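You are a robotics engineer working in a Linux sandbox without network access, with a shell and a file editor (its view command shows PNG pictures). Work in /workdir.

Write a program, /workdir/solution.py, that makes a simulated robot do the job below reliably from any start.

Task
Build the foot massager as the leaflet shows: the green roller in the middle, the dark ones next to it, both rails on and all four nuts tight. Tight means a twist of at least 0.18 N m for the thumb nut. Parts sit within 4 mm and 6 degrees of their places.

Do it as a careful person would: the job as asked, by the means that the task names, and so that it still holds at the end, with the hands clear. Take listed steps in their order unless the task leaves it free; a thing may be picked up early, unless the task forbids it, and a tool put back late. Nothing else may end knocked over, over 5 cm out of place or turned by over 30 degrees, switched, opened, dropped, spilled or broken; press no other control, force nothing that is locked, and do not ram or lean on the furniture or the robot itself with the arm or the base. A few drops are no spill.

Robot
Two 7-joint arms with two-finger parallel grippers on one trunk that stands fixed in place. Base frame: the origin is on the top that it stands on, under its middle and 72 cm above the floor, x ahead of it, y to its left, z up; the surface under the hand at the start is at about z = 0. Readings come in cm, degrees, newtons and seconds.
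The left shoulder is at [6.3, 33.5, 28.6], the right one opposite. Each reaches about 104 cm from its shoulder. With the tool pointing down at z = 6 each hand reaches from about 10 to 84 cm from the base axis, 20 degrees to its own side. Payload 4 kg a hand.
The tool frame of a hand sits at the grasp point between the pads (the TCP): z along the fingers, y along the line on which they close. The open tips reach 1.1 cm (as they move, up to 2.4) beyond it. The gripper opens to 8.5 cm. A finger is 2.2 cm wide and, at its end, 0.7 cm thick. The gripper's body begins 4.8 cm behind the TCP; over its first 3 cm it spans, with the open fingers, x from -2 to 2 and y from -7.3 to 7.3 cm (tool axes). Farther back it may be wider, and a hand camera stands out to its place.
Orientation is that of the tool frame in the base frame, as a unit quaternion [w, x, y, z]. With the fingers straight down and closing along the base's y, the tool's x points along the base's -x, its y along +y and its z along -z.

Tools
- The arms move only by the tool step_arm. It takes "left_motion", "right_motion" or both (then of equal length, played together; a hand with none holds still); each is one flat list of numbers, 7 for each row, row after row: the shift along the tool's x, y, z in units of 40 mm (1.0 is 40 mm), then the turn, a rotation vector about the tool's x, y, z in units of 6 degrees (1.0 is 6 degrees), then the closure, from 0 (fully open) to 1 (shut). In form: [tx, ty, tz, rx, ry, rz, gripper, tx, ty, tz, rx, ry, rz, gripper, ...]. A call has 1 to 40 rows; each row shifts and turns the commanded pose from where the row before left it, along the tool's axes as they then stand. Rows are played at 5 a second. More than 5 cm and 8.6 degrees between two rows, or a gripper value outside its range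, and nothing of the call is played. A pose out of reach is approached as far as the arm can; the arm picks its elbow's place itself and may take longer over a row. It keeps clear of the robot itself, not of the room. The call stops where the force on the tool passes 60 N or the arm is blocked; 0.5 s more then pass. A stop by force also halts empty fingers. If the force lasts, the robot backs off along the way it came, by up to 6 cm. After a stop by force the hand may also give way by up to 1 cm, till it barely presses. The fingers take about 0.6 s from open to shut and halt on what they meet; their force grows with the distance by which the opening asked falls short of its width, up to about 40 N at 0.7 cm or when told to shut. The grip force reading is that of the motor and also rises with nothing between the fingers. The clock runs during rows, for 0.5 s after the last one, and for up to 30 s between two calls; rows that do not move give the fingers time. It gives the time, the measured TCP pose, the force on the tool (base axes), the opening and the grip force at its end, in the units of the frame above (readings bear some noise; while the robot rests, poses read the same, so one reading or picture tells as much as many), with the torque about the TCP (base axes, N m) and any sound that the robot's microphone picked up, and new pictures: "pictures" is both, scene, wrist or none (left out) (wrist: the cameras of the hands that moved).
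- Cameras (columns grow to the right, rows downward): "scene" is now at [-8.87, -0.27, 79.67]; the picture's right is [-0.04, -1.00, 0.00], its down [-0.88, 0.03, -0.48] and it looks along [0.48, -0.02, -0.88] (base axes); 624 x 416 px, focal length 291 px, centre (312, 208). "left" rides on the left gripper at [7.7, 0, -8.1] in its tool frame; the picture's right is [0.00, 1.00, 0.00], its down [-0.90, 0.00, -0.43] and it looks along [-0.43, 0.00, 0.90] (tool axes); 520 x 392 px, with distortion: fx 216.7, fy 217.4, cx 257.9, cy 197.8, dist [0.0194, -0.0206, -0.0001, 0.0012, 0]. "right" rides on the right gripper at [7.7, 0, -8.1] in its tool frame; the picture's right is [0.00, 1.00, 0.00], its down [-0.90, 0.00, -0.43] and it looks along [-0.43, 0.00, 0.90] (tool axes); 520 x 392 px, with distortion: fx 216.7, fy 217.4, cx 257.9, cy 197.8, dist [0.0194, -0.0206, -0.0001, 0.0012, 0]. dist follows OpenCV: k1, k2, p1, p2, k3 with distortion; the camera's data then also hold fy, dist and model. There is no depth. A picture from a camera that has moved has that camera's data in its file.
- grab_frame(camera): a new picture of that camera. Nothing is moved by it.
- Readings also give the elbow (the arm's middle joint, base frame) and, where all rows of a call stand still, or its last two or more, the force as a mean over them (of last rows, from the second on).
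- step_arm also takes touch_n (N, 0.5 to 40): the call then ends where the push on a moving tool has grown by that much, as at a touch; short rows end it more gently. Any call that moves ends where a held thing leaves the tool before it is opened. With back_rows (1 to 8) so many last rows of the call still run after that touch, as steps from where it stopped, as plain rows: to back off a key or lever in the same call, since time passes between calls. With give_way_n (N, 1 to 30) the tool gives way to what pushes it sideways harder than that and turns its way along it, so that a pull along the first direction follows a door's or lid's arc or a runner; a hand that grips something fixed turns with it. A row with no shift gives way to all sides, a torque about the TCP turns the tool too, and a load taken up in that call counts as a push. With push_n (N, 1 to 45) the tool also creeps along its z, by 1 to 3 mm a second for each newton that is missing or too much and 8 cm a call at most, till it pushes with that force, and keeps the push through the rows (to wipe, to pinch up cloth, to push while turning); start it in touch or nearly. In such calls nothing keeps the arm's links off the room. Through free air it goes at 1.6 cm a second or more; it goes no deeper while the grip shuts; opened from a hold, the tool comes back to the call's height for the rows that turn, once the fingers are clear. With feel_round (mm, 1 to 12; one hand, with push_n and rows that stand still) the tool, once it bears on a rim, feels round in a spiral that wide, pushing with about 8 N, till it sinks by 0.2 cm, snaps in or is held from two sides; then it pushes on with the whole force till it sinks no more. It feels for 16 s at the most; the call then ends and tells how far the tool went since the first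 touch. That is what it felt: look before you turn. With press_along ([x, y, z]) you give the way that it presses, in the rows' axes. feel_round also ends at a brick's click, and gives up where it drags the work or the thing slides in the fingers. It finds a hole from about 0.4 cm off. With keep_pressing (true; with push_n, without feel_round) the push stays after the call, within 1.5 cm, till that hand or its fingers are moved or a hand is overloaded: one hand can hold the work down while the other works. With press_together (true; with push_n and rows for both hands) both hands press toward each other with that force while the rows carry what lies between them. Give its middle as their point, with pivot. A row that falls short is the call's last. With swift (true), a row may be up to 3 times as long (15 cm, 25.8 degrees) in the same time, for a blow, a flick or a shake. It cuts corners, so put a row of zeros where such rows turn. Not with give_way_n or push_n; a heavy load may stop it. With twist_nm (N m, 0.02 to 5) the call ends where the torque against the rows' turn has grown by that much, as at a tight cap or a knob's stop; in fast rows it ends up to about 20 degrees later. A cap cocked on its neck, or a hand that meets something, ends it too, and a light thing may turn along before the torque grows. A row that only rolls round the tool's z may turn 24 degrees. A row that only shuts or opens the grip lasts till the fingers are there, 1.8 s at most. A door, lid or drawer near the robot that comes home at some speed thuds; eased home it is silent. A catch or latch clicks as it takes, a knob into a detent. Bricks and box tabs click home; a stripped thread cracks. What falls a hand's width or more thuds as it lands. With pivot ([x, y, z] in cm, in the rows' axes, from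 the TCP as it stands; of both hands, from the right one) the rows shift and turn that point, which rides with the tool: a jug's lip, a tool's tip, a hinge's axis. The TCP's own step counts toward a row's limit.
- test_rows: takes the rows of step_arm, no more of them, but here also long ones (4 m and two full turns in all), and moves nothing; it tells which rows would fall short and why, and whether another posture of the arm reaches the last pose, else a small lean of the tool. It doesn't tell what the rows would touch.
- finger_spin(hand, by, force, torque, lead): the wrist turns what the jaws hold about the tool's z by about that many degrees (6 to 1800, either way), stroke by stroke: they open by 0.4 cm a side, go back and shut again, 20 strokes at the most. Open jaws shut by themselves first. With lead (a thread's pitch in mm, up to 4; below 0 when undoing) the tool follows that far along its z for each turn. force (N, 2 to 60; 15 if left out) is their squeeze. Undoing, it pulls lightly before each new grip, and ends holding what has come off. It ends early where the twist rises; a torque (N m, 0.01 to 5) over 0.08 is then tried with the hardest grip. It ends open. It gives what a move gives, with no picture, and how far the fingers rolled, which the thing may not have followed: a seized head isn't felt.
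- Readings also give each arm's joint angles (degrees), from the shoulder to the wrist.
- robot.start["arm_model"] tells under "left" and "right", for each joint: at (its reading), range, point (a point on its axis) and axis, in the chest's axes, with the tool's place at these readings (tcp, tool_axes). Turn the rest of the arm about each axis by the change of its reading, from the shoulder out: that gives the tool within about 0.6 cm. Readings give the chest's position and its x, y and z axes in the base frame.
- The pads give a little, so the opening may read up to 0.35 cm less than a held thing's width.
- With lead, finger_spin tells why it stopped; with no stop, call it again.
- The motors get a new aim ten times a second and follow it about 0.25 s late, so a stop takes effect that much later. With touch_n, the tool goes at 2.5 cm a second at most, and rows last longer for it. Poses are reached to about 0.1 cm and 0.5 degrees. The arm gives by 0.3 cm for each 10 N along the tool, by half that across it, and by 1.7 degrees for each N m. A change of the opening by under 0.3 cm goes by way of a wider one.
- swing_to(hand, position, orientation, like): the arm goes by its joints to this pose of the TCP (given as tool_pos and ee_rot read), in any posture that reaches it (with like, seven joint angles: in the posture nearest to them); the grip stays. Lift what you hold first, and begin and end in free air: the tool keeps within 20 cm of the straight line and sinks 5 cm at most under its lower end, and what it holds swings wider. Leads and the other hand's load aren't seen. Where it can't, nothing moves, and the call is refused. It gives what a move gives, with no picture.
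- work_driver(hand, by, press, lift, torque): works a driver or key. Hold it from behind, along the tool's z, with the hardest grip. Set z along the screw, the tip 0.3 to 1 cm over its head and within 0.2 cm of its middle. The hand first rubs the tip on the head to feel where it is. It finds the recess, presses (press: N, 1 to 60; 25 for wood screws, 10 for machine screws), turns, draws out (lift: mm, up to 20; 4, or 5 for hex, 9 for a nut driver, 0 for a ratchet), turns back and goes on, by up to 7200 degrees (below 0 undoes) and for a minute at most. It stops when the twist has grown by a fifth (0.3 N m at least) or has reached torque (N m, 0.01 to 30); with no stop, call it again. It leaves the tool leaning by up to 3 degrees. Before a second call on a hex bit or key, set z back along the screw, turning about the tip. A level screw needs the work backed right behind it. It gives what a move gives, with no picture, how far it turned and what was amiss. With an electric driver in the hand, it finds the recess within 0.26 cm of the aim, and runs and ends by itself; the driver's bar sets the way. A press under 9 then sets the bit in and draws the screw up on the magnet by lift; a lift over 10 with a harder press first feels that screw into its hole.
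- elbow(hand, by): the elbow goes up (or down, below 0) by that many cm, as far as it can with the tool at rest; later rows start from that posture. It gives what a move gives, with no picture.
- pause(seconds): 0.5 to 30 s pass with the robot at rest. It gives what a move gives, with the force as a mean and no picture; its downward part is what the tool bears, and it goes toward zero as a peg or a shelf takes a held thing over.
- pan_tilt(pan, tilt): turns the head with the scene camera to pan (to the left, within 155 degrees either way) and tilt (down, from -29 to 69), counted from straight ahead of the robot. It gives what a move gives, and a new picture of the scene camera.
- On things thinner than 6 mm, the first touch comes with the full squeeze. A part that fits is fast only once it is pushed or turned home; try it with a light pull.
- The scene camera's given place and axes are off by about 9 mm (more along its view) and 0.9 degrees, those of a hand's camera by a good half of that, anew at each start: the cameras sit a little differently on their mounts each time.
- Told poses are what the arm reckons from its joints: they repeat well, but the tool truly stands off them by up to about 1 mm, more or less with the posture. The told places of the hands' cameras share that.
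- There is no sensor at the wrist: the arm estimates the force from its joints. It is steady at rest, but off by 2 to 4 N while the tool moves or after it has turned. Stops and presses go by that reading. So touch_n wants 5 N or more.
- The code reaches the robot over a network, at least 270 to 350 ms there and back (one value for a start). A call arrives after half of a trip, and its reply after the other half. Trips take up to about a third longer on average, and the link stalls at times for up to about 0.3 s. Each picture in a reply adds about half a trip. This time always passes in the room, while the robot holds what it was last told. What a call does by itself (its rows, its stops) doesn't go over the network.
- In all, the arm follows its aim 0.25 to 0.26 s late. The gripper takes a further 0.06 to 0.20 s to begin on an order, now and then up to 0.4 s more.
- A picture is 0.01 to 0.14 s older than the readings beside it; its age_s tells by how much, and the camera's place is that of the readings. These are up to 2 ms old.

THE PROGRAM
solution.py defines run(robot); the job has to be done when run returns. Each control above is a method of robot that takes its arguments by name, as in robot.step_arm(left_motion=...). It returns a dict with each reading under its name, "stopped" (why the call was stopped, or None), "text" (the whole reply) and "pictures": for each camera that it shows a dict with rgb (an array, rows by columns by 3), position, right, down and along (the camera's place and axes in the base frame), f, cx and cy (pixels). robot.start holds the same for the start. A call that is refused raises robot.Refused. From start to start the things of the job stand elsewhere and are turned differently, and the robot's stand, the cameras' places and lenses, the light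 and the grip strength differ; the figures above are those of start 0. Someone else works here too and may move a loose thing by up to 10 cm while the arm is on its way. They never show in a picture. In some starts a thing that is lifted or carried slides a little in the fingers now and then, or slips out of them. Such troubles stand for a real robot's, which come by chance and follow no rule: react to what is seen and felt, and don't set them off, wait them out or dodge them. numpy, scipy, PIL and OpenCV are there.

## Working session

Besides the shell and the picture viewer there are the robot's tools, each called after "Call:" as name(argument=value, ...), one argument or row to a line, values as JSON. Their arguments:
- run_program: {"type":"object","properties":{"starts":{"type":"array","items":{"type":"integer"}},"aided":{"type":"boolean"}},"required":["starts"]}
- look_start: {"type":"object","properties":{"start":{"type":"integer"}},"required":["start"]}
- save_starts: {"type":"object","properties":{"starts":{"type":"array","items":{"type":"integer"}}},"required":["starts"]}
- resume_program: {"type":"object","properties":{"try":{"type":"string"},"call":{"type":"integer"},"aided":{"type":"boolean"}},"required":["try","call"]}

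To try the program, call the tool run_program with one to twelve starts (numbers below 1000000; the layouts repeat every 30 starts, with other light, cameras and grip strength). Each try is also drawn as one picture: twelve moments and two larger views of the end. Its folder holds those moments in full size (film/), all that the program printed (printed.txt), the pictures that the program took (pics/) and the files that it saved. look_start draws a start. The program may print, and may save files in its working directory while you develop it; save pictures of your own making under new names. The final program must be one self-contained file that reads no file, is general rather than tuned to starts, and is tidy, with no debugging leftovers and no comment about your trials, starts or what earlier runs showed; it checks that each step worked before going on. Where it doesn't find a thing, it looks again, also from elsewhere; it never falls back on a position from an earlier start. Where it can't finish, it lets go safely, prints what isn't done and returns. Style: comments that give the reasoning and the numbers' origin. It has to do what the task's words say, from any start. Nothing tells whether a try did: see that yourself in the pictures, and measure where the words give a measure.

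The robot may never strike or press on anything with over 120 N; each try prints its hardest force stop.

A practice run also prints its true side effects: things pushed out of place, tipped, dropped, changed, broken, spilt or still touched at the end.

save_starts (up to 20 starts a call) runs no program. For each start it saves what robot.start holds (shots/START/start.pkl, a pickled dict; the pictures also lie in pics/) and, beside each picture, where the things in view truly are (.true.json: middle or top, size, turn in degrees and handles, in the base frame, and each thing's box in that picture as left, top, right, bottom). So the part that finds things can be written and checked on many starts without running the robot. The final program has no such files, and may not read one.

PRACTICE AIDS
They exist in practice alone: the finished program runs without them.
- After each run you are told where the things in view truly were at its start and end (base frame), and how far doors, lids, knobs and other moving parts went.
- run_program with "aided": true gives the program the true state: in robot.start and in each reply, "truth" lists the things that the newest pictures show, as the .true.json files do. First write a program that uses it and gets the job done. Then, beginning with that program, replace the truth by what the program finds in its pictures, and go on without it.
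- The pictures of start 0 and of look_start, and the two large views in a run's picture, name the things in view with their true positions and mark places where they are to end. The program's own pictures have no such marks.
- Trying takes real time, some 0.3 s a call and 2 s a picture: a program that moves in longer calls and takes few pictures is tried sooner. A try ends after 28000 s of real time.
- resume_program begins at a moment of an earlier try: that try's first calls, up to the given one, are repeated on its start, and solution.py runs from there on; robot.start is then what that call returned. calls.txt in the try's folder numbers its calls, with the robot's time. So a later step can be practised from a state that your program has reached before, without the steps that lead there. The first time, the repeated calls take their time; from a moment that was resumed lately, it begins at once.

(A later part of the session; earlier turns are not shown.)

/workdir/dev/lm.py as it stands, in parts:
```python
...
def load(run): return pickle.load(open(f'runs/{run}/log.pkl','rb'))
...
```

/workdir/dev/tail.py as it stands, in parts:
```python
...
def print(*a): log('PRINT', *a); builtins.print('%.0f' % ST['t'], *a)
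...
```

```bash
cd /workdir && cat src/f_arm.py src/e_room.py; dev/lg.sh 027_start181 1300 1400 700 | grep -v "plan \|fit_loose" | tail -40
```

```text
# ---------------------------------------------------------------- the arms

DOWN = pose(rx=180)        # fingers down, camera toward +x
WRIST = 30.95              # from the TCP back to the wrist's centre
UPPER_ARM, FOREARM = 42.1, 31.4
NEAREST, FARTHEST = 25.3, 72.5     # the elbow's stops keep the wrist 24.3 to 73.5 from the shoulder
LEAST_TILT = 8             # of the upper arm: upright, it is in line with the first joint and the elbow strays
ROLL_LIMIT = 150           # the last joint turns 175 degrees each way


def hand_at(x, y, z, facing=0.):
    """The tool pointing down, with its camera on the side of `facing`."""
    return pose(x, y, z, rz=facing) @ DOWN


def raised(T, by):
    return pose(z=by) @ T


def facing_and_lean(T):
    """Splits the tool's orientation into a turn about the vertical and a lean (a rotation vector)."""
    axis = np.cross(-UP, T[:3, 2])
    lean = unit(axis) * np.degrees(np.arctan2(norm(axis), -T[2, 2]))
    return heading((pose(0, 0, 0, *-lean) @ T)[:, 0]), lean


class Arm:
    def __init__(self, name, reply):
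        self.name, self.side = name, 1 if name == 'left' else -1
        self.shoulder = np.array([6.3, 33.5 * self.side, 28.6])
        self.mount = np.zeros(6)
        self.read(reply)
        self.T = self.measured         # where the rows so far have put the tool
        self.settled = self.T          # where it was when the joints were last read
        self.readings = 1              # how many readings that rests on
        self.width = OPEN              # the opening asked for
        self.load = self.grip = None   # the kind of part it holds, and the tool's pose in that part's axes

    def read(self, reply):
        self.measured = pose(*reply[self.name + '_tool_pos'])
        self.measured[:3, :3] = Rotation.from_quat(np.roll(reply[self.name + '_ee_rot'], -1)).as_matrix()
        self.opening = reply[self.name + '_gripper_width']
        self.joints = reply[self.name + '_joint angles']

    def settle(self, afresh):
        """Brings T into line with the reading. Each move ends about 0.05 off, each time in another
        direction, so readings are averaged, unless the tool was stopped or moved by other means."""
        off = six(inv(self.T) @ self.measured)
        self.readings = 1 if afresh or norm(off[:3]) > .4 or norm(off[3:]) > 2 else min(self.readings + 1, 4)
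        self.T = self.settled = self.T @ pose(*off / self.readings)

    def wrist(self, T):
        return T[:3, 3] - WRIST * T[:3, 2] - self.shoulder

    def roll(self, T):
        """About how far the last joint is turned in this pose."""
        return wrap(facing_and_lean(T)[0] - heading(self.wrist(T)))

    def bend(self, T):
        """The angle between the forearm and the tool in this pose, with the elbow up."""
        wrist = self.wrist(T)
        along, reach = unit(wrist), norm(wrist)
        drop = np.arccos((reach ** 2 + FOREARM ** 2 - UPPER_ARM ** 2) / (2 * reach * FOREARM))
        forearm = np.cos(drop) * along + np.sin(drop) * unit(along * along[2] - UP)
        return np.degrees(np.arccos(np.clip(forearm @ T[:3, 2], -1, 1)))

    def way_out(self, T, tilt=LEAST_TILT, margin=0.):
        """The level shift that takes the wrist far enough from both shoulders; zero if it is."""
        wrist = self.wrist(T)
        elbow = apply(pose(ry=tilt), UPPER_ARM * UP)
        own = max(np.sqrt(max(0, NEAREST ** 2 - wrist[2] ** 2)),
                  np.sqrt(max(0, FOREARM ** 2 - (wrist[2] - elbow[2]) ** 2)) + elbow[0])
        # Nearer than 17 to the other shoulder, it meets the other arm.
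        zones = (wrist * [1, 1, 0], own), (wrist * [1, 1, 0] + [0, 2 * self.shoulder[1], 0], 17)
        return sum(unit(away) * max(0, radius + margin - norm(away)) for away, radius in zones)

    def reaches(self, T):
        # The wrist bends by 117 degrees at most, and when it is straight its two rolls whirl.
        return (norm(self.wrist(T)) < FARTHEST and not self.way_out(T, margin=.4).any()
                and abs(self.roll(T)) < ROLL_LIMIT and 10 < self.bend(T) < 112)

    def is_twisted(self):
        """Whether the upper arm has rolled so far that the first joint may run into its stop."""
        return abs(self.joints[2]) > 45 or self.joints[1] < -15

    def points(self):
        """The hand and what it holds, in the tool's axes."""
        hand = hand_points(self.opening)
        return np.vstack([hand, apply(inv(self.grip), part_points(self.load))]) if self.load else hand

    def path(self, start, goal, step, tilt=LEAST_TILT):
        """Poses one row apart on the straight way to the goal. The tool turns the way round that
        the wrist allows, and swerves where the wrist would come too near a shoulder."""
        (facing, lean), (_, goal_lean) = facing_and_lean(start), facing_and_lean(goal)
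        roll = self.roll(start)
        if start is self.settled:                       # near a half turn only the joint tells which way
            joint = -self.side * self.joints[6]
            roll = joint + wrap(roll - joint)
        turn = self.roll(goal) - roll + wrap(heading(self.wrist(goal)) - heading(self.wrist(start)))
        shift = goal[:3, 3] - start[:3, 3]
        rows = max(norm(shift) / step, np.hypot(turn, norm(goal_lean - lean)) / 8, .1)
        poses, last, astray = [start], start, self.way_out(start, tilt)
        for u in np.linspace(0, 1, int(rows * 12) + 2)[1:]:
            T = pose(*start[:3, 3] + u * shift, *lean + u * (goal_lean - lean)) @ hand_at(0, 0, 0, facing + u * turn)
            T[:3, 3] += self.way_out(T, tilt) - (1 - u) * astray
            stride = six(inv(poses[-1]) @ T)
            if last is not poses[-1] and (norm(stride[:3]) > step or norm(stride[3:]) > 8.3):
                poses.append(last)
            last = T
        return poses[1:] + [last]

    def rows(self, goals, step=4.5, tilt=LEAST_TILT):
        """Rows through the goals, with a still row at each so that no corner is cut."""
        rows = []
        for goal in goals:
            for T in self.path(self.T, goal, step, tilt):
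                rows.append([*six(inv(self.T) @ T) / [4, 4, 4, 6, 6, 6], self.still()[6]])
                self.T = T
            rows.append(self.still())
        return rows

    def still(self):
        return [0.] * 6 + [1 - self.width / OPEN]


# ---------------------------------------------------------------- clearance

def block(T, box, is_round=False):
    """An obstacle: a box in the axes of T, or the cylinder along x that fits into it."""
    low, high = np.array(box[::2], float), np.array(box[1::2], float)
    return inv(T @ pose(*(low + high) / 2)), abs(high - low) / 2, is_round


def clearance(points, blocks):
    """The least distance of the points from the blocks; below zero where they overlap."""
    least = 9.
    middle = points.mean(0)
    spread = norm(points - middle, axis=1).max()
    for into, half, is_round in blocks:
        if norm(np.maximum(abs(apply(into, middle)) - half, 0)) < spread + least:
            local = abs(apply(into, points))
            over = np.c_[local[:, 0] - half[0], norm(local[:, 1:], axis=1) - half[1]] if is_round else local - half
            least = min(least, (norm(np.maximum(over, 0), axis=1) + np.minimum(over.max(1), 0)).min())
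    return least


def lattice(box, step):
    axes = [np.linspace(a, b, 2 + int(abs(b - a) / step)) for a, b in zip(box[::2], box[1::2])]
    return np.stack(np.meshgrid(*axes), -1).reshape(-1, 3)


def hand_points(opening, shut_to=None):
    """Points that fill the hand, and the room its fingers sweep while they shut."""
    fingers = [lattice(box, step) for width in {opening, shut_to or opening}
               for box, step in zip(finger_boxes(width), (.6, 1, 1.5))]
    fingers = np.vstack(fingers)
    knuckles, body, camera = (-2, 2, -7, 7, -9, -5.5), (-4, 4, -4.5, 4.5, -30, -7), (4, 10.3, -3, 3, -12, -7)
    return np.vstack([fingers, fingers * [1, -1, 1]] + [lattice(box, 3) for box in (knuckles, body, camera)])


def part_points(kind):
    if kind == 'rail':
        return lattice((-13.5, 13.5, -1, 1, -.45, .45), 2)
    if kind == 'nut':
        return np.vstack([circle([0, 0, z], r, 12)[0] for z, r in ((-.9, .8), (-.3, 1.3), (.9, 1.3))])
    rings = [circle([0, 0, x], 1.75, 12)[0] for x in np.linspace(-6.4, 6.4, 7)]
    return np.vstack(rings + [circle([0, 0, x], .3, 4)[0] for x in (-8.1, 8.1)])[:, [2, 0, 1]]


def is_borne(kind, T, blocks):
    """Whether both halves of a part at T touch the blocks, as far as a picture can tell."""
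    points = part_points(kind)
    return all(abs(clearance(apply(T, points[end * points[:, 0] > -1]), blocks)) < .9 for end in (-1, 1))


def part_blocks(kind, T):
    if kind == 'rail':
        return [block(T, (-13.5, 13.5, -1, 1, -.45, .45))]
    if kind == 'nut':
        return [block(T @ pose(ry=90), (-.9, .9, -1.3, 1.3, -1.3, 1.3), True)]
    return [block(T, (-x, x, -r, r, -r, r), True) for x, r in ((6.4, 1.7), (8.1, .3))]


def frame_blocks(T):
    boxes = [(-13.5, 13.5, -8.3, 8.3, 0, 1.5)]
    for s in (-1, 1):
        boxes.append((-13.5, 13.5, s * 6.5, s * 8.3, 0, WALL_TOP))
        boxes += [(x - .3, x + .3, s * STUD_Y - .3, s * STUD_Y + .3, 0, STUD_TOP) for x in (-STUD_X, STUD_X)]
    return [block(T, box) for box in boxes]


def tray_blocks(T, side):
    """The rim, the roller racks, the rail supports and the nut pegs of the tray on that side."""
    rack_end = 4.8 if side > 0 else -1.4                # three notches on the left, two on the right
    boxes = [(x - .9, x + .9, -11.4 * side, rack_end * side, 0, 3.2) for x in (-3.4, 11.4)]
    boxes += [(-10.2, -9.8, y * side - .2, y * side + .2, 0, 1.6) for y in (-8.5, -.5)]
    for s in (-1, 1):
        boxes += [(s * 14.1, s * 14.5, -13, 13, 0, 1.15), (-14.5, 14.5, s * 12.6, s * 13, 0, 1.15),
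                  (s * 10.6, s * 11.4, 8 * side, 12 * side, 0, 1.7)]
    return [block(T, box) for box in boxes]


def leaflet_blocks(T):
    """The leaflet, which leans back by 27 degrees from its foot, and the cabinet behind it."""
    return [block(T @ pose(ry=27), (0, 1, -21, 21, 0, 30)), block(T, (8.5, 40, -27, 27, 0, 60))]


# The head's pole and the two arm stands: the robot keeps clear of them, but not what it carries.
STANDS = [block(pose(x, y, ry=-90), (0, 30, -r, r, -r, r), True)
          for x, y, r in ((0, 0, 5), (6.3, 33.5, 5.5), (6.3, -33.5, 5.5))]

 270 1308.9   CALL finger_spin {'hand': 'right', 'by': 1200, 'lead': 1.0, 'torque': 0.3} the twist at the wrist rose to the torque asked for {'fingers rolled': 413.0, 'strokes': 6} [20.95, -8.77, 8.39] [57.8, 21.0, -0.6, 134.2, 1.1, 24.5, -45.0] 3.75
 272 1311.9    set_fingers [ right 0] -> None 0.0
 273 1314.3    feel [ right 0.30] -> 0.88 <20.93 -8.78 9.02 f14.4 l0> at <20.96 -8.72 9.90 f14.4 l0>
 274 1315.9   nut_height [ right [1 -1]] -> -0.02 
 274 1315.9  STATE
 274 1315.9  > mount_nut [] real 2560 cpu 178
 278 1331.9   feel [ right] -> 0.00 <13.53 0.28 3.08 f112.8 l26> at <13.50 0.24 3.01 f112.9 l26>
 279 1333.3   set_fingers [ right 0] -> None 2.4
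 280 1334.9   > put_down [ right] real 2587 cpu 184
 281 1336.6    free_spot [ right] -> <41.00 -0.04 1.21 h0.0 s52.0> 
 283 1346.1    feel [ right 0.40] -> 0.00 <40.53 -0.00 3.00 f0.1 l14> at <40.54 -0.05 3.05 f0.0 l14>
 284 1347.4    set_fingers [ right 4.00] -> None 4.05
 285 1349.1   > survey [ nut] real 2612 cpu 186
 290 1383.0   CALL step_arm {'pictures': 'none'} stopped in row 2 (left hand): the arm was blocked; the commanded pose is now the measured one {'the left forearm leant on something, up to 21 N': '', 'stops so far': 1, 'stopped in row 2 (left hand)': 'the arm was blocked; the commanded pose is now the measured one'} [42.74, -0.14, 7.56] [7.9, 64.5, -62.0, 78.6, 41.8, 75.6, 110.8] 4.0
 290 1383.0  PRINT Trying again: the left arm stopped: stopped in row 2 (left hand): the arm was blocked; the commanded pose is now the measured one.
 290 1383.0  > clear_up [] real 2661 cpu 204
 291 1384.2    CALL step_arm {'pictures': 'none'} None {'the left forearm leant on something, up to 5 N': '', 'stops so far': 1} [42.64, -0.09, 7.5] [7.8, 64.5, -62.0, 78.8, 41.8, 75.5, 110.9] 5.0
 291 1384.2   set_fingers [ left 5.00] -> None 5.0
 292 1386.0   CALL step_arm {'pictures': 'none'} stopped in row 5 (left hand): the arm was blocked (forearm on something outside); the commanded pose is now the measured one {'the left forearm leant on something, up to 53 N': '', 'hardest press of base, trunk or arm so far': '39 N', 'stops so far': 2, 'stopped in row 5 (left hand)': 'the arm was blocked (forearm on something outside); the commanded pose is now the measured one'} [42.74, -0.05, 10.94] [8.3, 62.4, -63.1, 75.4, 39.2, 80.9, 113.1] 5.0
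 292 1386.0  STATE
 292 1386.0  > straighten [ left] real 2665 cpu 204
 293 1387.4   CALL step_arm {'pictures': 'none'} stopped in row 3 (left hand): the arm was blocked; the commanded pose is now the measured one {'the left forearm leant on something, up to 30 N': '', 'hardest press of base, trunk or arm so far': '39 N', 'stops so far': 3, 'stopped in row 3 (left hand)': 'the arm was blocked; the commanded pose is now the measured one'} [42.8, 0.15, 16.9] [8.0, 57.7, -65.1, 72.2, 36.0, 86.7, 114.1] 5.0
 294 1389.6  > mount_nut [] real 2670 cpu 204
 294 1389.6   > survey [ nut] real 2670 cpu 204
 295 1395.4    CALL step_arm {'pictures': 'wrist'} None {'hardest press of base, trunk or arm so far': '39 N', 'stops so far': 4} [41.9, 28.92, 30.02] [-14.7, 9.9, -24.5, 98.0, 4.0, 73.2, -10.7] 5.0
```

```bash
cd /workdir && head -3 runs/027_start181/joints.txt; tail -75 runs/027_start181/joints.txt | head -50; ls runs/027_start181; grep -h "leant\|hardest" runs/027_*/log.txt | cut -c1-200 | head -20
```

```text
1 step_arm ([48.79, 33.12, 26.89], [0.4, 18.0, 1.0, 92.0, -0.2, 69.6, 140.3], 8.53, [1.9, -1.0, -2.2]) ([41.9, -29.45, 30.02], [10.3, 8.2, 5.9, 99.0, -1.1, 73.0, -4.2], 8.53, [1.8, -1.0, -2.6]) None
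2 step_arm ([41.85, 29.46, 30.03], [8.9, 8.1, 3.8, 99.1, -0.4, 72.8, -4.7], 8.53, [2.3, -1.3, 0.1]) ([41.9, -29.45, 30.02], [10.3, 8.2, 5.9, 99.0, -1.1, 73.0, -4.2], 8.53, [1.1, 0.3, -2.1]) None
3 step_arm ([30.59, 5.58, 17.11], [24.4, 21.1, -30.3, 111.9, 13.3, 50.5, 106.1], 8.53, [1.2, -3.6, 0.3]) None
253 step_arm ([20.67, -35.81, 3.4], [12.0, 35.7, 14.9, 140.3, -3.4, 28.4, 20.6], 4.05, [0.5, 0.9, -0.7]) None
254 step_arm ([20.7, -35.8, 3.42], [12.0, 35.5, 15.0, 140.5, -3.6, 28.0, 20.4], 2.52, [0.9, -0.6, 0.3]) None
255 step_arm ([20.67, -35.8, 5.86], [13.3, 30.4, 16.5, 139.9, -1.9, 33.8, 19.5], 2.52, [0.7, 0.5, -1.1]) None
256 step_arm ([21.73, -4.25, 10.86], [49.8, 31.4, 5.6, 112.2, -22.6, 56.9, -27.1], 2.52, [0.1, -0.1, -0.3]) None
257 step_arm ([21.54, -4.33, 9.35], [48.4, 34.1, 4.8, 112.3, -23.9, 55.9, -25.0], 2.52, [0.2, -0.9, -0.2]) None
258 step_arm ([21.52, -4.34, 8.6], [48.2, 35.0, 4.6, 112.6, -24.1, 54.7, -24.5], 2.52, [-0.6, 0.1, 0.9]) stopped in row 5 (right hand): the force on the tool changed by as much as was asked; the commanded pose now lies on the row's line, as far along as the tool got
259 step_arm ([21.49, -4.3, 10.77], [48.5, 32.3, 4.9, 111.7, -23.2, 58.0, -26.1], 2.52, [1.0, 1.5, -0.9]) None
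260 step_arm ([21.71, -8.77, 10.86], [44.5, 29.9, 5.8, 116.9, -21.5, 56.5, -21.6], 2.52, [0.2, 1.4, -0.6]) None
261 step_arm ([21.88, -8.7, 10.22], [43.3, 31.8, 5.4, 116.0, -22.1, 57.2, -20.2], 2.52, [-0.2, 1.0, -0.6]) None
262 step_arm ([21.88, -8.71, 9.17], [43.1, 33.2, 5.1, 116.5, -22.5, 55.5, -19.6], 2.45, [0.3, 0.3, 0.9]) stopped in row 7 (right hand): the force on the tool changed by as much as was asked; the commanded pose now lies on the row's line, as far along as the tool got
263 step_arm ([21.88, -8.71, 9.16], [43.0, 33.2, 5.1, 116.5, -22.6, 55.4, -19.5], 3.67, [1.2, 0.1, 0.6]) None
264 step_arm ([23.69, -8.67, 12.7], [42.2, 30.0, 6.1, 112.1, -20.3, 62.8, -21.2], 3.67, [0.2, 0.6, -1.1]) None
265 step_arm ([20.87, -8.83, 14.13], [65.3, 12.2, 8.3, 129.5, -2.6, 38.8, -53.4], 4.2, [1.6, -1.4, -1.1]) None
266 step_arm ([20.9, -8.85, 11.6], [66.7, 15.7, 10.7, 132.0, -5.5, 32.6, -50.0], 4.2, [1.2, -0.8, 0.3]) None
267 step_arm ([20.9, -8.88, 9.12], [65.4, 19.7, 9.4, 133.9, -7.2, 26.8, -48.3], 4.2, [1.0, -0.2, 0.0]) None
268 finger_spin ([20.98, -8.76, 8.81], [96.0, 26.0, 50.3, 135.0, -38.1, 33.5, -174.1], 3.73, [-0.2, 1.6, 0.6]) None
269 finger_spin ([20.94, -8.76, 8.59], [95.9, 26.3, 49.6, 135.1, -38.0, 32.8, -175.0], 3.73, [0.2, 1.2, 1.0]) None
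270 finger_spin ([20.95, -8.77, 8.39], [57.8, 21.0, -0.6, 134.2, 1.1, 24.5, -45.0], 3.75, [-0.3, 0.6, 0.1]) the twist at the wrist rose to the torque asked for
271 step_arm ([20.93, -8.78, 11.42], [57.6, 16.0, -0.9, 132.0, 0.9, 31.6, -44.8], 3.75, [0.9, 0.2, -1.4]) None
272 step_arm ([20.92, -8.79, 11.4], [57.6, 16.1, -0.9, 132.0, 0.9, 31.6, -44.8], 0.0, [0.1, -0.4, -0.7]) None
273 step_arm ([20.96, -8.72, 9.9], [57.7, 18.5, -0.8, 133.0, 1.0, 28.1, -45.0], 0.0, [0.5, 0.9, 0.9]) stopped in row 7 (right hand): the force on the tool changed by as much as was asked; the commanded pose now lies on the row's line, as far along as the tool got
274 step_arm ([20.93, -8.74, 12.88], [57.5, 13.9, -1.1, 130.7, 0.9, 35.1, -44.8], 0.0, [-0.1, 0.7, 0.1]) None
275 step_arm ([22.35, 5.59, 15.49], [54.0, 42.1, -25.0, 82.4, 15.4, 80.9, 34.2], 6.53, [-2.5, 1.5, -0.3]) None
276 step_arm ([13.76, 2.86, 9.2], [60.3, 42.6, -25.7, 97.2, 14.7, 65.9, 24.0], 4.05, [-2.0, 1.1, 1.6]) None
277 step_arm ([12.85, 1.88, 6.69], [76.7, 44.2, -17.8, 100.1, 24.0, 64.7, 5.1], 4.05, [-1.8, 2.8, 0.4]) None
278 step_arm ([13.5, 0.24, 3.01], [76.9, 47.2, -16.2, 104.1, 26.4, 58.1, 2.7], 4.05, [0.5, -1.2, 0.1]) None
279 step_arm ([13.5, 0.26, 3.02], [76.9, 47.1, -16.2, 104.1, 26.4, 58.1, 2.7], 2.4, [0.9, -0.8, 0.6]) None
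280 step_arm ([13.56, 0.21, 5.58], [76.2, 44.2, -17.2, 103.7, 25.2, 61.2, 4.0], 2.4, [0.1, 0.0, -1.0]) None
281 step_arm ([13.56, 0.18, 8.55], [75.5, 40.8, -18.2, 102.9, 23.9, 65.2, 5.5], 2.4, [0.3, -0.9, -0.8]) None
282 step_arm ([40.59, -0.08, 5.26], [59.3, 38.2, 12.9, 109.9, 6.9, 24.0, -55.8], 2.4, [2.7, -2.0, -1.2]) None
283 step_arm ([40.54, -0.05, 3.05], [59.5, 40.9, 13.0, 110.4, 6.7, 20.8, -56.3], 2.4, [-0.1, -0.3, 2.4]) None
284 step_arm ([40.52, -0.04, 3.03], [59.5, 40.9, 13.1, 110.4, 6.7, 20.8, -56.3], 4.05, [-0.8, 0.0, 0.9]) None
285 step_arm ([39.55, -0.07, 6.89], [61.1, 35.7, 13.7, 110.6, 6.8, 26.0, -56.5], 4.05, [-0.3, -0.5, -0.5]) None
286 step_arm ([41.82, 28.95, 30.0], [-1.2, 8.5, -8.5, 98.7, 1.2, 72.8, -7.7], 0.0, [1.0, -1.0, 0.5]) ([41.75, -29.17, 29.96], [26.7, 7.9, 24.1, 99.9, -3.4, 72.7, -1.7], 4.05, [-0.6, 0.4, -0.4]) None
287 step_arm ([39.09, 7.6, 15.46], [27.7, 26.3, -14.5, 104.4, 9.6, 51.1, -46.8], 6.53, [3.4, -0.8, 0.4]) None
288 step_arm ([41.12, -0.29, 9.57], [36.1, 38.6, -12.4, 94.8, 11.6, 48.6, -53.6], 4.0, [2.6, 0.4, 2.7]) None
289 step_arm ([43.01, -0.07, 9.59], [8.3, 61.6, -62.4, 79.3, 42.5, 76.4, 110.0], 4.0, [-1.1, 0.0, 1.0]) None
290 step_arm ([42.74, -0.14, 7.56], [7.9, 64.5, -62.0, 78.6, 41.8, 75.6, 110.8], 4.0, [-2.9, 0.5, 0.0]) stopped in row 2 (left hand): the arm was blocked; the commanded pose is now the measured one
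291 step_arm ([42.64, -0.09, 7.5], [7.8, 64.5, -62.0, 78.8, 41.8, 75.5, 110.9], 5.0, [-3.1, 0.7, -0.2]) None
292 step_arm ([42.74, -0.05, 10.94], [8.3, 62.4, -63.1, 75.4, 39.2, 80.9, 113.1], 5.0, [-3.5, -0.3, 0.3]) stopped in row 5 (left hand): the arm was blocked (forearm on something outside); the commanded pose is now the measured one
293 step_arm ([42.8, 0.15, 16.9], [8.0, 57.7, -65.1, 72.2, 36.0, 86.7, 114.1], 5.0, [-0.4, 0.8, 0.1]) stopped in row 3 (left hand): the arm was blocked; the commanded pose is now the measured one
294 swing_to ([43.35, 3.39, 17.08], [6.6, 53.5, -59.3, 75.0, 32.4, 85.1, 103.5], 5.0, [0.0, 0.7, 0.0]) stopped (left hand): the arm was blocked; the commanded pose is now the measured one
295 step_arm ([41.9, 28.92, 30.02], [-14.7, 9.9, -24.5, 98.0, 4.0, 73.2, -10.7], 5.0, [0.1, 0.3, 1.8]) ([41.8, -29.09, 29.96], [26.8, 8.0, 24.0, 99.9, -3.3, 72.6, -1.8], 4.05, [-1.0, 0.3, 0.5]) None
296 step_arm ([38.84, -8.3, 15.42], [46.3, 23.4, 12.6, 108.4, -6.6, 47.3, -30.3], 6.53, [-1.0, -0.6, -0.8]) None
297 step_arm ([40.9, -0.21, 9.53], [51.4, 36.2, 12.3, 99.0, -9.8, 44.3, -34.5], 4.05, [-1.1, -0.9, 0.2]) None
298 step_arm ([42.97, -0.15, 9.43], [14.6, 52.3, -41.2, 81.1, 23.3, 66.5, 122.7], 4.05, [-2.7, 1.1, 0.5]) None
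299 step_arm ([42.37, -0.1, 7.06], [16.4, 54.0, -39.9, 82.0, 25.1, 64.8, 121.8], 4.05, [-1.5, 2.0, 1.0]) None
300 step_arm ([41.52, -0.08, 3.17], [17.3, 56.8, -38.4, 84.8, 26.9, 59.5, 120.3], 4.05, [1.4, -1.1, 2.1]) None
301 step_arm ([41.53, -0.07, 3.2], [17.2, 56.8, -38.4, 84.8, 26.9, 59.5, 120.3], 2.4, [1.1, -0.8, 1.1]) None
302 step_arm ([41.48, -0.11, 5.71], [16.7, 54.6, -39.6, 84.2, 25.8, 62.2, 120.7], 2.4, [0.3, 0.7, 0.4]) None
calls.txt
film
film.png
joints.txt
log.txt
pics
printed.txt
solution.py
state
views
 290 1383.0   CALL step_arm {'pictures': 'none'} stopped in row 2 (left hand): the arm was blocked; the commanded pose is now the measured one {'the left forearm leant on something, up to 21 N': '', '
 291 1384.2    CALL step_arm {'pictures': 'none'} None {'the left forearm leant on something, up to 5 N': '', 'stops so far': 1} [42.64, -0.09, 7.5] [7.8, 64.5, -62.0, 78.8, 41.8, 75.5, 110.9] 5.0
 292 1386.0   CALL step_arm {'pictures': 'none'} stopped in row 5 (left hand): the arm was blocked (forearm on something outside); the commanded pose is now the measured one {'the left forearm leant o
 293 1387.4   CALL step_arm {'pictures': 'none'} stopped in row 3 (left hand): the arm was blocked; the commanded pose is now the measured one {'the left forearm leant on something, up to 30 N': '', '
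 294 1389.6   CALL swing_to {'hand': 'left', 'position': [42.00831958986452, 46.49676544637541, 28.0], 'orientation': [6.030208312509489e-17, 0.9848077530122081, 0.17364817766693036, 1.063288424787885
 295 1395.4    CALL step_arm {'pictures': 'wrist'} None {'hardest press of base, trunk or arm so far': '39 N', 'stops so far': 4} [41.9, 28.92, 30.02] [-14.7, 9.9, -24.5, 98.0, 4.0, 73.2, -10.7] 5.0
 296 1405.7   CALL step_arm {'pictures': 'wrist'} None {'hardest press of base, trunk or arm so far': '39 N', 'stops so far': 4} [38.84, -8.3, 15.42] [46.3, 23.4, 12.6, 108.4, -6.6, 47.3, -30.3] 6.53
 297 1407.5   CALL step_arm {'pictures': 'wrist'} None {'hardest press of base, trunk or arm so far': '39 N', 'stops so far': 4} [40.9, -0.21, 9.53] [51.4, 36.2, 12.3, 99.0, -9.8, 44.3, -34.5] 4.05
 298 1422.1   CALL step_arm {'pictures': 'wrist'} None {'hardest press of base, trunk or arm so far': '39 N', 'stops so far': 4} [42.97, -0.15, 9.43] [14.6, 52.3, -41.2, 81.1, 23.3, 66.5, 122.7] 4.05
 299 1430.2   CALL step_arm {'pictures': 'none'} None {'hardest press of base, trunk or arm so far': '39 N', 'stops so far': 4} [42.37, -0.1, 7.06] [16.4, 54.0, -39.9, 82.0, 25.1, 64.8, 121.8] 4.05
 300 1432.6    CALL step_arm {'touch_n': 8, 'pictures': 'none'} None {'hardest press of base, trunk or arm so far': '39 N', 'stops so far': 4} [41.52, -0.08, 3.17] [17.3, 56.8, -38.4, 84.8, 26.9, 59.5
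 301 1434.0    CALL step_arm {'pictures': 'none'} None {'hardest press of base, trunk or arm so far': '39 N', 'stops so far': 4} [41.53, -0.07, 3.2] [17.2, 56.8, -38.4, 84.8, 26.9, 59.5, 120.3] 2.4
 302 1435.7   CALL step_arm {'pictures': 'none'} None {'hardest press of base, trunk or arm so far': '39 N', 'stops so far': 4} [41.48, -0.11, 5.71] [16.7, 54.6, -39.6, 84.2, 25.8, 62.2, 120.7] 2.4
 303 1442.9    CALL step_arm {'pictures': 'none'} None {'hardest press of base, trunk or arm so far': '39 N', 'stops so far': 4} [20.82, -16.61, 10.37] [26.4, 38.0, 1.5, 116.6, -17.8, 66.3, -9.9] 2.4
 304 1446.4    CALL step_arm {'pictures': 'wrist'} None {'hardest press of base, trunk or arm so far': '39 N', 'stops so far': 4} [21.92, 3.38, 10.36] [42.7, 48.1, -4.0, 90.4, -26.0, 75.5, -30.1] 2.4
 305 1448.1    CALL step_arm {'pictures': 'wrist'} None {'hardest press of base, trunk or arm so far': '39 N', 'stops so far': 4} [21.78, 3.48, 10.32] [43.8, 46.3, -3.6, 92.1, -25.5, 73.0, -30.8] 2.4
 306 1450.0    CALL step_arm {'pictures': 'none'} None {'hardest press of base, trunk or arm so far': '39 N', 'stops so far': 4} [21.81, 3.46, 8.92] [44.4, 47.2, -3.4, 92.9, -25.3, 70.6, -30.5] 2.4
 307 1451.9     CALL step_arm {'touch_n': 6, 'pictures': 'none'} stopped in row 5 (right hand): the force on the tool changed by as much as was asked; the commanded pose now lies on the row's line, as
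 308 1453.7    CALL step_arm {'pictures': 'none'} None {'hardest press of base, trunk or arm so far': '39 N', 'stops so far': 4} [21.79, 3.56, 10.54] [44.4, 45.5, -3.5, 92.5, -25.1, 72.4, -31.5] 2.4
 309 1455.1   CALL step_arm {'pictures': 'wrist'} None {'hardest press of base, trunk or arm so far': '39 N', 'stops so far': 4} [21.55, 8.02, 10.45] [47.8, 48.8, -4.1, 84.9, -25.7, 75.0, -35.8] 2.4
```

View /workdir/runs/027_start181/film.png

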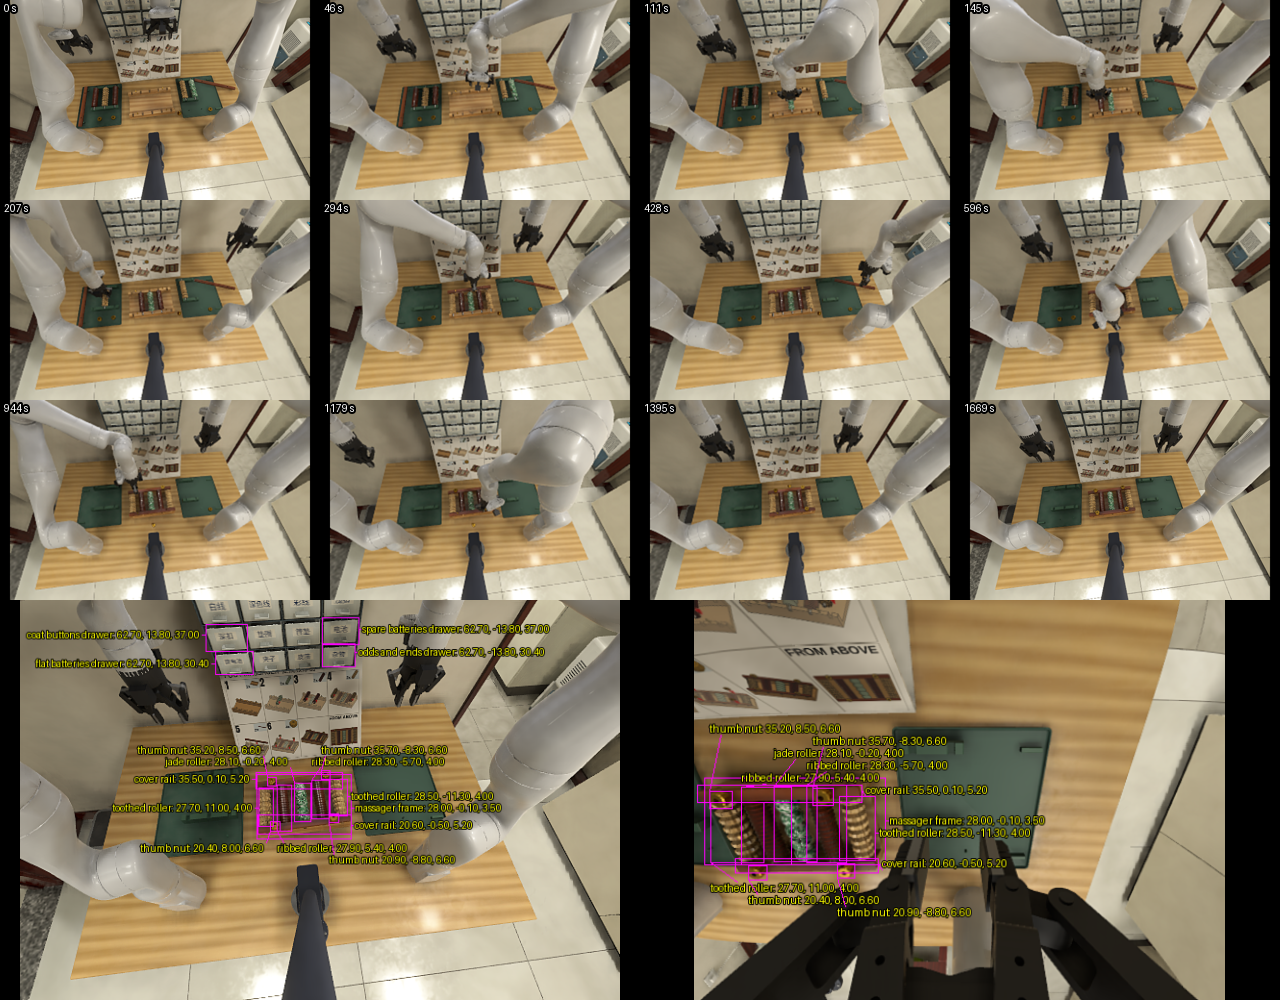

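```bash
cd /workdir && cat dev/tail.py | head -150; grep -n "leaflet" runs/027_start181/log.txt | head; ls runs/027_start181/film runs/027_start181/state | head -40; ls shots | head -40
```

```text
# ======================= development logging (not part of the final program)
import pickle, time, traceback, builtins, functools, os
np.set_printoptions(precision=2, suppress=True, linewidth=200)
LOG = open('log.txt', 'w'); JOINTS = open('joints.txt', 'w'); ST = {'t': 0, 'n': 0, 'truth': None, 'depth': 0}; VIEWS = []; T0 = time.time()
def log(*a): builtins.print('%4d %6.1f' % (ST['n'], ST['t']), ' ' * ST['depth'], *a, file=LOG, flush=True)
def print(*a): log('PRINT', *a); builtins.print('%.0f' % ST['t'], *a)
def fmt(a):
    if isinstance(a, np.ndarray) and a.shape == (4, 4):
        if a[2, 2] < -.3: f, l = facing_and_lean(a); return '<%.2f %.2f %.2f f%.1f l%.0f>' % (*a[:3, 3], f, norm(l))
        return '<%.2f %.2f %.2f h%.1f s%.1f>' % (*a[:3, 3], heading(a[:, 0]), slant(a))
    if isinstance(a, Arm): return a.name
    if isinstance(a, Plan): return '%.1f %s %s grip%s w%.1f gap%.2f' % (a.cost, a.arm.name, fmt(a.tool), six(a.grip @ inv(DOWN)).round(1), a.opening, a.gap)
    if isinstance(a, View): return 'v%d' % a.id
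    if isinstance(a, (list, tuple)): return '[' + ' '.join(map(fmt, a)) + ']'
    if isinstance(a, (float, np.floating)): return '%.2f' % a
    if isinstance(a, Job): return ''
    if isinstance(a, dict): return ''
    if isinstance(a, (Frame, Rail, Turned, Hole)): return next((k for k, v in SHAPES.items() if v is a), 'frame')
    return str(a)
def near(name, p):
    c = [t for t in ST['truth'] or [] if name in t['name'] and 'tray' not in t['name']]
    if not c: return ''
    t = min(c, key=lambda t: norm(t['centre'] - p)); return 'TRUE %s y%s t%s' % (t['centre'], t['yaw'], t['tilt'])
def trace(owner, name, enter=False, extra=None, brief=False):
    f = owner[name] if isinstance(owner, dict) else getattr(owner, name)
    @functools.wraps(f)
    def g(*a, **k):
        if enter: log('>', name, fmt(a), 'real %.0f cpu %.0f' % (time.time() - T0, time.process_time()))
        ST['depth'] += 1
        try: r = f(*a, **k)
        finally: ST['depth'] -= 1
        if extra or not enter: log(name, '' if enter else fmt([x for x in (a[:3] if brief else a) if not isinstance(x, np.ndarray)]), '->', fmt(r), extra(r, *a) if extra else '')
        return r
    if isinstance(owner, dict): owner[name] = g
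    else: setattr(owner, name, g)
_vi = View.__init__
def _init(self, picture, tool, width, mount):
    _vi(self, picture, tool, width, mount); self.id = len(VIEWS)
    p = dict(picture); p['rgb'] = cv2.imencode('.png', picture['rgb'])[1]
    VIEWS.append(1); os.makedirs('views', exist_ok=True)
    pickle.dump({'pic': p, 'w': width, 'tool': tool, 'mount': mount.copy(), 'truth': ST['truth'], 'n': ST['n']}, open('views/%d.pkl' % self.id, 'wb'))
View.__init__ = _init
G = globals()
trace(G, 'calibrate', extra=lambda r, v, f: str(v[0].mount))
trace(G, 'fit_loose', extra=lambda r, k, T, v, b: near(k, T[:3, 3]), brief=True)
trace(G, 'best_fit', brief=True)
_fit = fit
def fit(shape, prior, sigma, views, tries=4):
    r = _fit(shape, prior, sigma, views, tries); caller = traceback.extract_stack(limit=2)[0].name
    if caller in ('check_rail', 'mount_roller'): log(' fit', caller, fmt(views), six(inv(prior) @ r[0]), '%.2f' % r[1], near('rail' if isinstance(shape, Rail) else 'roller', r[0][:3, 3]))
    return r
for n in 'mount_roller mount_rail mount_nut shove_rollers survey put_down clear_up straighten tighten get_bearings check_rail gauge_nut lower drag skirt_frame'.split():
    if hasattr(Job, n): trace(Job, n, True)
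trace(Job, 'plan'); trace(Job, 'search_frame', extra=lambda r, j, *a: fmt(j.frame)); trace(Job, 'nut_height', extra=lambda r, j, a, s: near('nut', j.nut_pose(s)[:3, 3])); trace(Job, 'free_spot')
trace(Job, 'fit_frame', extra=lambda r, *a: near('frame', r[0][:3, 3]))
trace(Job, 'see_load', extra=lambda r, j, a, v: 'in tool %s ' % six(inv(DOWN @ a.grip)) + near(a.load, (v.tool @ inv(a.grip))[:3, 3]))
trace(Job, 'feel', extra=lambda r, j, a, g, *x: fmt(g) + ' at ' + fmt(a.measured))
trace(Job, 'height_over'); trace(Job, 'set_fingers', extra=lambda r, j, a, w: a.opening)
trace(Job, 'search_parts', extra=lambda r, j, *a: ' '.join(k + fmt(v) for k, v in j.loose.items() if v) + ' trays ' + fmt(list(j.trays.values())) + ' leaflet ' + fmt(j.leaflet))
_untwist = Job.untwist
def _keep(self):
    os.makedirs('state', exist_ok=True)
    pickle.dump(({k: v for k, v in self.__dict__.items() if k not in ('robot', 'arms', 'attempt', 'failures')}, [a.__dict__ for a in self.arms]), open('state/%d.pkl' % ST['n'], 'wb'))
    if self.leaflet is not None or self.trays: log('STATE')
    _untwist(self)
Job.untwist = _keep
class Proxy:
    def __init__(self, robot): self._r = robot; self.start = robot.start; self.Refused = robot.Refused
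    def __getattr__(self, name):
        def call(**k):
            try: r = getattr(self._r, name)(**k)
            except self._r.Refused as e: log('REFUSED', name, e); raise
            ST['n'] += 1; ST['t'] = r.get('clock', ST['t']); ST['truth'] = r.get('truth') or ST['truth']
            odd = {a: b for a, b in r.items() if not a.startswith(('left_', 'right_', 'chest', 'head')) and 'joints allow' not in a and a not in ('text', 'clock', 'pictures', 'truth', 'stopped')}
            builtins.print(ST['n'], name, *[(r.get(h + '_tool_pos'), r.get(h + '_joint angles'), r.get(h + '_gripper_width'), r.get(h + '_contact_force')) for h in ('left', 'right') if h + '_motion' in k or k.get('hand') == h], r['stopped'], file=JOINTS, flush=True)
            odd = {a: b for a, b in odd.items() if 'changed by as much' not in a + str(b) and not ('touch_n' in k and a.startswith('stopped in row'))}
            if name != 'step_arm' or odd or (r['stopped'] and 'touch_n' not in k):
                h = k.get('hand') or ('left' if 'left_motion' in k else 'right')
                log('CALL', name, {a: b for a, b in k.items() if 'motion' not in a}, r['stopped'], odd, r.get(h + '_tool_pos'), r.get(h + '_joint angles'), r.get(h + '_gripper_width'))
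            return r
        return call
_run = run
def run(robot):
    cv2.setNumThreads(1)
    try: G.get('experiment', _run)(Proxy(robot))
    except Exception: log(traceback.format_exc()); builtins.print(traceback.format_exc()[-600:])
    log('END real %.0f cpu %.0f' % (time.time() - T0, time.process_time()))
5:  12   60.5   search_parts [ [v8 v9] ] -> None jade[<34.95 -28.17 2.99 h0.0 s0.9>] ribbed[<34.66 34.49 2.14 h0.5 s2.2> <34.65 21.91 2.22 h-0.3 s0.9>] toothed[<34.84 28.17 2.57 h0.0 s0.7> <34.99 -22.02 2.98 h0.1 s0.6>] rail[<37.65 -43.98 1.71 h67.0 s2.9> <31.00 41.58 1.98 h-0.0 s2.8>] nut[<19.80 -36.05 1.34 h-0.0 s1.1> <20.90 23.02 1.31 h0.0 s1.0> <21.03 31.00 1.48 h-0.0 s0.7>] trays [<31.00 -31.50 0.00 h0.0 s0.0> <31.00 31.50 0.00 h0.0 s0.0>] leaflet <47.00 -1.75 0.00 h0.0 s0.0>
150: 149  413.3    search_parts [ [v46 v47] [rail] [0]] -> None rail[<37.79 -43.99 1.87 h66.9 s2.2>] trays [<31.00 -31.50 0.00 h0.0 s0.0> <31.00 31.50 0.00 h0.0 s0.0>] leaflet <47.00 -1.75 0.00 h0.0 s0.0>
151: 149  413.3    search_parts [ [v46 v47] [jade ribbed toothed nut]] -> None rail[<37.79 -43.99 1.87 h66.9 s2.2>] nut[<20.89 23.01 1.29 h-0.0 s1.5> <21.05 31.00 1.47 h0.0 s0.2>] trays [<31.00 -31.50 0.00 h0.0 s0.0> <31.00 31.50 0.00 h0.0 s0.0>] leaflet <47.00 -1.75 0.00 h0.0 s0.0>
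177: 168  482.6    search_parts [ [v55 v56] [nut] [0]] -> None nut[<21.07 30.99 1.47 h-0.0 s0.5> <20.92 23.00 1.35 h-0.0 s1.4>] trays [<31.00 -31.50 0.00 h0.0 s0.0> <31.00 31.50 0.00 h0.0 s0.0>] leaflet <47.00 -1.75 0.00 h0.0 s0.0>
178: 168  482.6    search_parts [ [v55 v56] [jade ribbed toothed rail]] -> None nut[<21.07 30.99 1.47 h-0.0 s0.5> <20.92 23.00 1.35 h-0.0 s1.4>] trays [<31.00 -31.50 0.00 h0.0 s0.0> <31.00 31.50 0.00 h0.0 s0.0>] leaflet <47.00 -1.75 0.00 h0.0 s0.0>
179: 169  492.6    search_parts [ [v57 v58] [nut] [0 4]] -> None nut[<21.07 30.99 1.47 h-0.0 s0.5> <20.92 23.00 1.35 h-0.0 s1.4> <19.81 -36.16 1.35 h-0.0 s2.4> <19.67 -16.78 1.18 h0.0 s1.2>] trays [<31.00 -31.50 0.00 h0.0 s0.0> <31.00 31.50 0.00 h0.0 s0.0>] leaflet <47.00 -1.75 0.00 h0.0 s0.0>
180: 169  492.6    search_parts [ [v57 v58] [jade ribbed toothed rail]] -> None nut[<21.07 30.99 1.47 h-0.0 s0.5> <20.92 23.00 1.35 h-0.0 s1.4> <19.81 -36.16 1.35 h-0.0 s2.4> <19.67 -16.78 1.18 h0.0 s1.2>] trays [<31.00 -31.50 0.00 h0.0 s0.0> <31.00 31.50 0.00 h0.0 s0.0>] leaflet <47.00 -1.75 0.00 h0.0 s0.0>
207: 183  547.2    search_parts [ [v62 v63] [nut] [0]] -> None nut[<21.01 31.01 1.44 h0.0 s1.7>] trays [<31.00 -31.50 0.00 h0.0 s0.0> <31.00 31.50 0.00 h0.0 s0.0>] leaflet <47.00 -1.75 0.00 h0.0 s0.0>
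208: 183  547.2    search_parts [ [v62 v63] [jade ribbed toothed rail]] -> None nut[<21.01 31.01 1.44 h0.0 s1.7>] trays [<31.00 -31.50 0.00 h0.0 s0.0> <31.00 31.50 0.00 h0.0 s0.0>] leaflet <47.00 -1.75 0.00 h0.0 s0.0>
209: 184  555.4    search_parts [ [v64 v65] [nut] [0 4]] -> None nut[<21.01 31.01 1.44 h0.0 s1.7> <19.78 -36.15 1.36 h-0.0 s2.3> <15.23 -0.14 1.02 h-0.0 s0.4> <20.91 22.99 1.38 h0.0 s0.9>] trays [<31.00 -31.50 0.00 h0.0 s0.0> <31.00 31.50 0.00 h0.0 s0.0>] leaflet <47.00 -1.75 0.00 h0.0 s0.0>
runs/027_start181/film:
00_0s.png
01_46s.png
02_111s.png
03_145s.png
04_207s.png
05_294s.png
06_428s.png
07_596s.png
08_944s.png
09_1179s.png
10_1395s.png
11_1669s.png

runs/027_start181/state:
100.pkl
12.pkl
148.pkl
163.pkl
167.pkl
182.pkl
2.pkl
209.pkl
219.pkl
236.pkl
246.pkl
25.pkl
264.pkl
274.pkl
292.pkl
313.pkl
39.pkl
54.pkl
67.pkl
81.pkl
98.pkl
0
1
10
11
12
13
14
15
16
17
18
19
2
20
21
22
23
24
25
26
27
28
29
3
4
5
6
7
8
9
```

```bash
cd /workdir && cat dev/jr.py; python - <<'E'
import pickle, json, glob
s=pickle.load(open('shots/0/start.pkl','rb'))
print(s['arm_model']['left'])
for n in range(30):
    ts=[]
    for f in glob.glob(f'shots/{n}/pics/*.true.json'):
        t=json.load(open(f)); ts+= t if isinstance(t,list) else t.get('things',[])
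    d={t['name']:t for t in ts}
    if n==1:
        for k,t in d.items():
            if 'drawer' in k or 'cabinet' in k or 'leaflet' in k or 'chest' in k: print(k,t)
    break
E
ls shots/1 shots/1/pics; grep -h -o "leaflet <[^>]*>" runs/02[2-7]*/log.txt | sort | uniq -c
```

```text
import sys,glob,re,numpy as np
for f in sorted(glob.glob(f'/workdir/runs/{sys.argv[1]}_start*/joints.txt')):
    J=[];S=[];prev=None
    for l in open(f):
        js=[eval(m) for m in re.findall(r'\[(?:-?[\d.]+, ){6}-?[\d.]+\]',l)]
        n=int(l.split()[0])
        if 'swing_to' in l: S.append((n,prev2[0][:3] if len(prev2)==1 else [j[:3] for j in prev2]))
        if n>6: J+=js
        prev2=prev; prev=js
    J=np.array(J); print(f.split('/')[-2],'j1',J[:,0].min(),J[:,0].max(),'j2',J[:,1].min(),'j3',J[:,2].min(),J[:,2].max(),'j6',J[:,5].max(),'j7',J[:,6].min(),J[:,6].max(),S)
{'at': [31.3, 22.56, 64.0, 91.41, -20.59, 78.93, -145.09], 'range': [[-175.0, 175.0], [-126.0, 126.0], [-175.0, 175.0], [2.0, 145.0], [-175.0, 175.0], [-117.0, 117.0], [-175.0, 175.0]], 'point': [[6.0, 33.0, -12.83], [6.28, 33.46, 0.0], [13.51, 29.81, 19.43], [20.71, 25.1, 38.64], [37.79, 36.31, 34.44], [46.32, 42.25, 32.42], [46.35, 42.25, 15.67]], 'axis': [[0.0, 0.0, -1.0], [0.5195, 0.8545, 0.0], [0.3279, -0.1994, 0.9235], [-0.4814, 0.8058, 0.3449], [0.8045, 0.5624, -0.1909], [-0.573, 0.8196, -0.0003], [0.0011, 0.0004, -1.0]], 'slides': [False, False, False, False, False, False, False], 'tcp': [46.37, 42.25, 1.47], 'tool_axes': [[-1.0, -0.0008, -0.0011], [-0.0008, 1.0, 0.0004], [0.0011, 0.0004, -1.0]]}
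shots/1:
pics
start.pkl

shots/1/pics:
000_left.json
000_left.png
000_left.true.json
000_right.json
000_right.png
000_right.true.json
000_scene.json
000_scene.png
000_scene.true.json
      7 leaflet <46.00 -10.00 0.00 h0.0 s0.0>
    491 leaflet <46.00 0.00 0.00 h0.0 s0.0>
      5 leaflet <46.00 5.00 0.00 h0.0 s0.0>
     12 leaflet <46.25 0.00 0.00 h0.0 s0.0>
      5 leaflet <46.75 11.50 0.00 h0.0 s0.0>
     81 leaflet <46.75 12.75 0.00 h0.0 s0.0>
      5 leaflet <46.75 13.00 0.00 h0.0 s0.0>
      7 leaflet <46.75 3.25 0.00 h0.0 s0.0>
     17 leaflet <47.00 -1.50 0.00 h0.0 s0.0>
     15 leaflet <47.00 -1.75 0.00 h0.0 s0.0>
      8 leaflet <47.00 1.50 0.00 h0.0 s0.0>
    495 leaflet <47.25 1.50 0.00 h0.0 s0.0>
      1 leaflet <47.25 6.50 0.00 h0.0 s0.0>
      7 leaflet <51.00 -5.00 0.00 h0.0 s0.0>
      1 leaflet <51.25 -5.00 0.00 h0.0 s0.0>
     27 leaflet <51.25 0.00 0.00 h0.0 s0.0>
      5 leaflet <51.75 1.25 0.00 h0.0 s0.0>
      7 leaflet <52.00 0.50 0.00 h0.0 s0.0>
      7 leaflet <52.00 5.25 0.00 h0.0 s0.0>
    164 leaflet <52.25 0.25 0.00 h0.0 s0.0>
     17 leaflet <52.50 0.25 0.00 h0.0 s0.0>
     22 leaflet <52.50 6.00 0.00 h0.0 s0.0>
```

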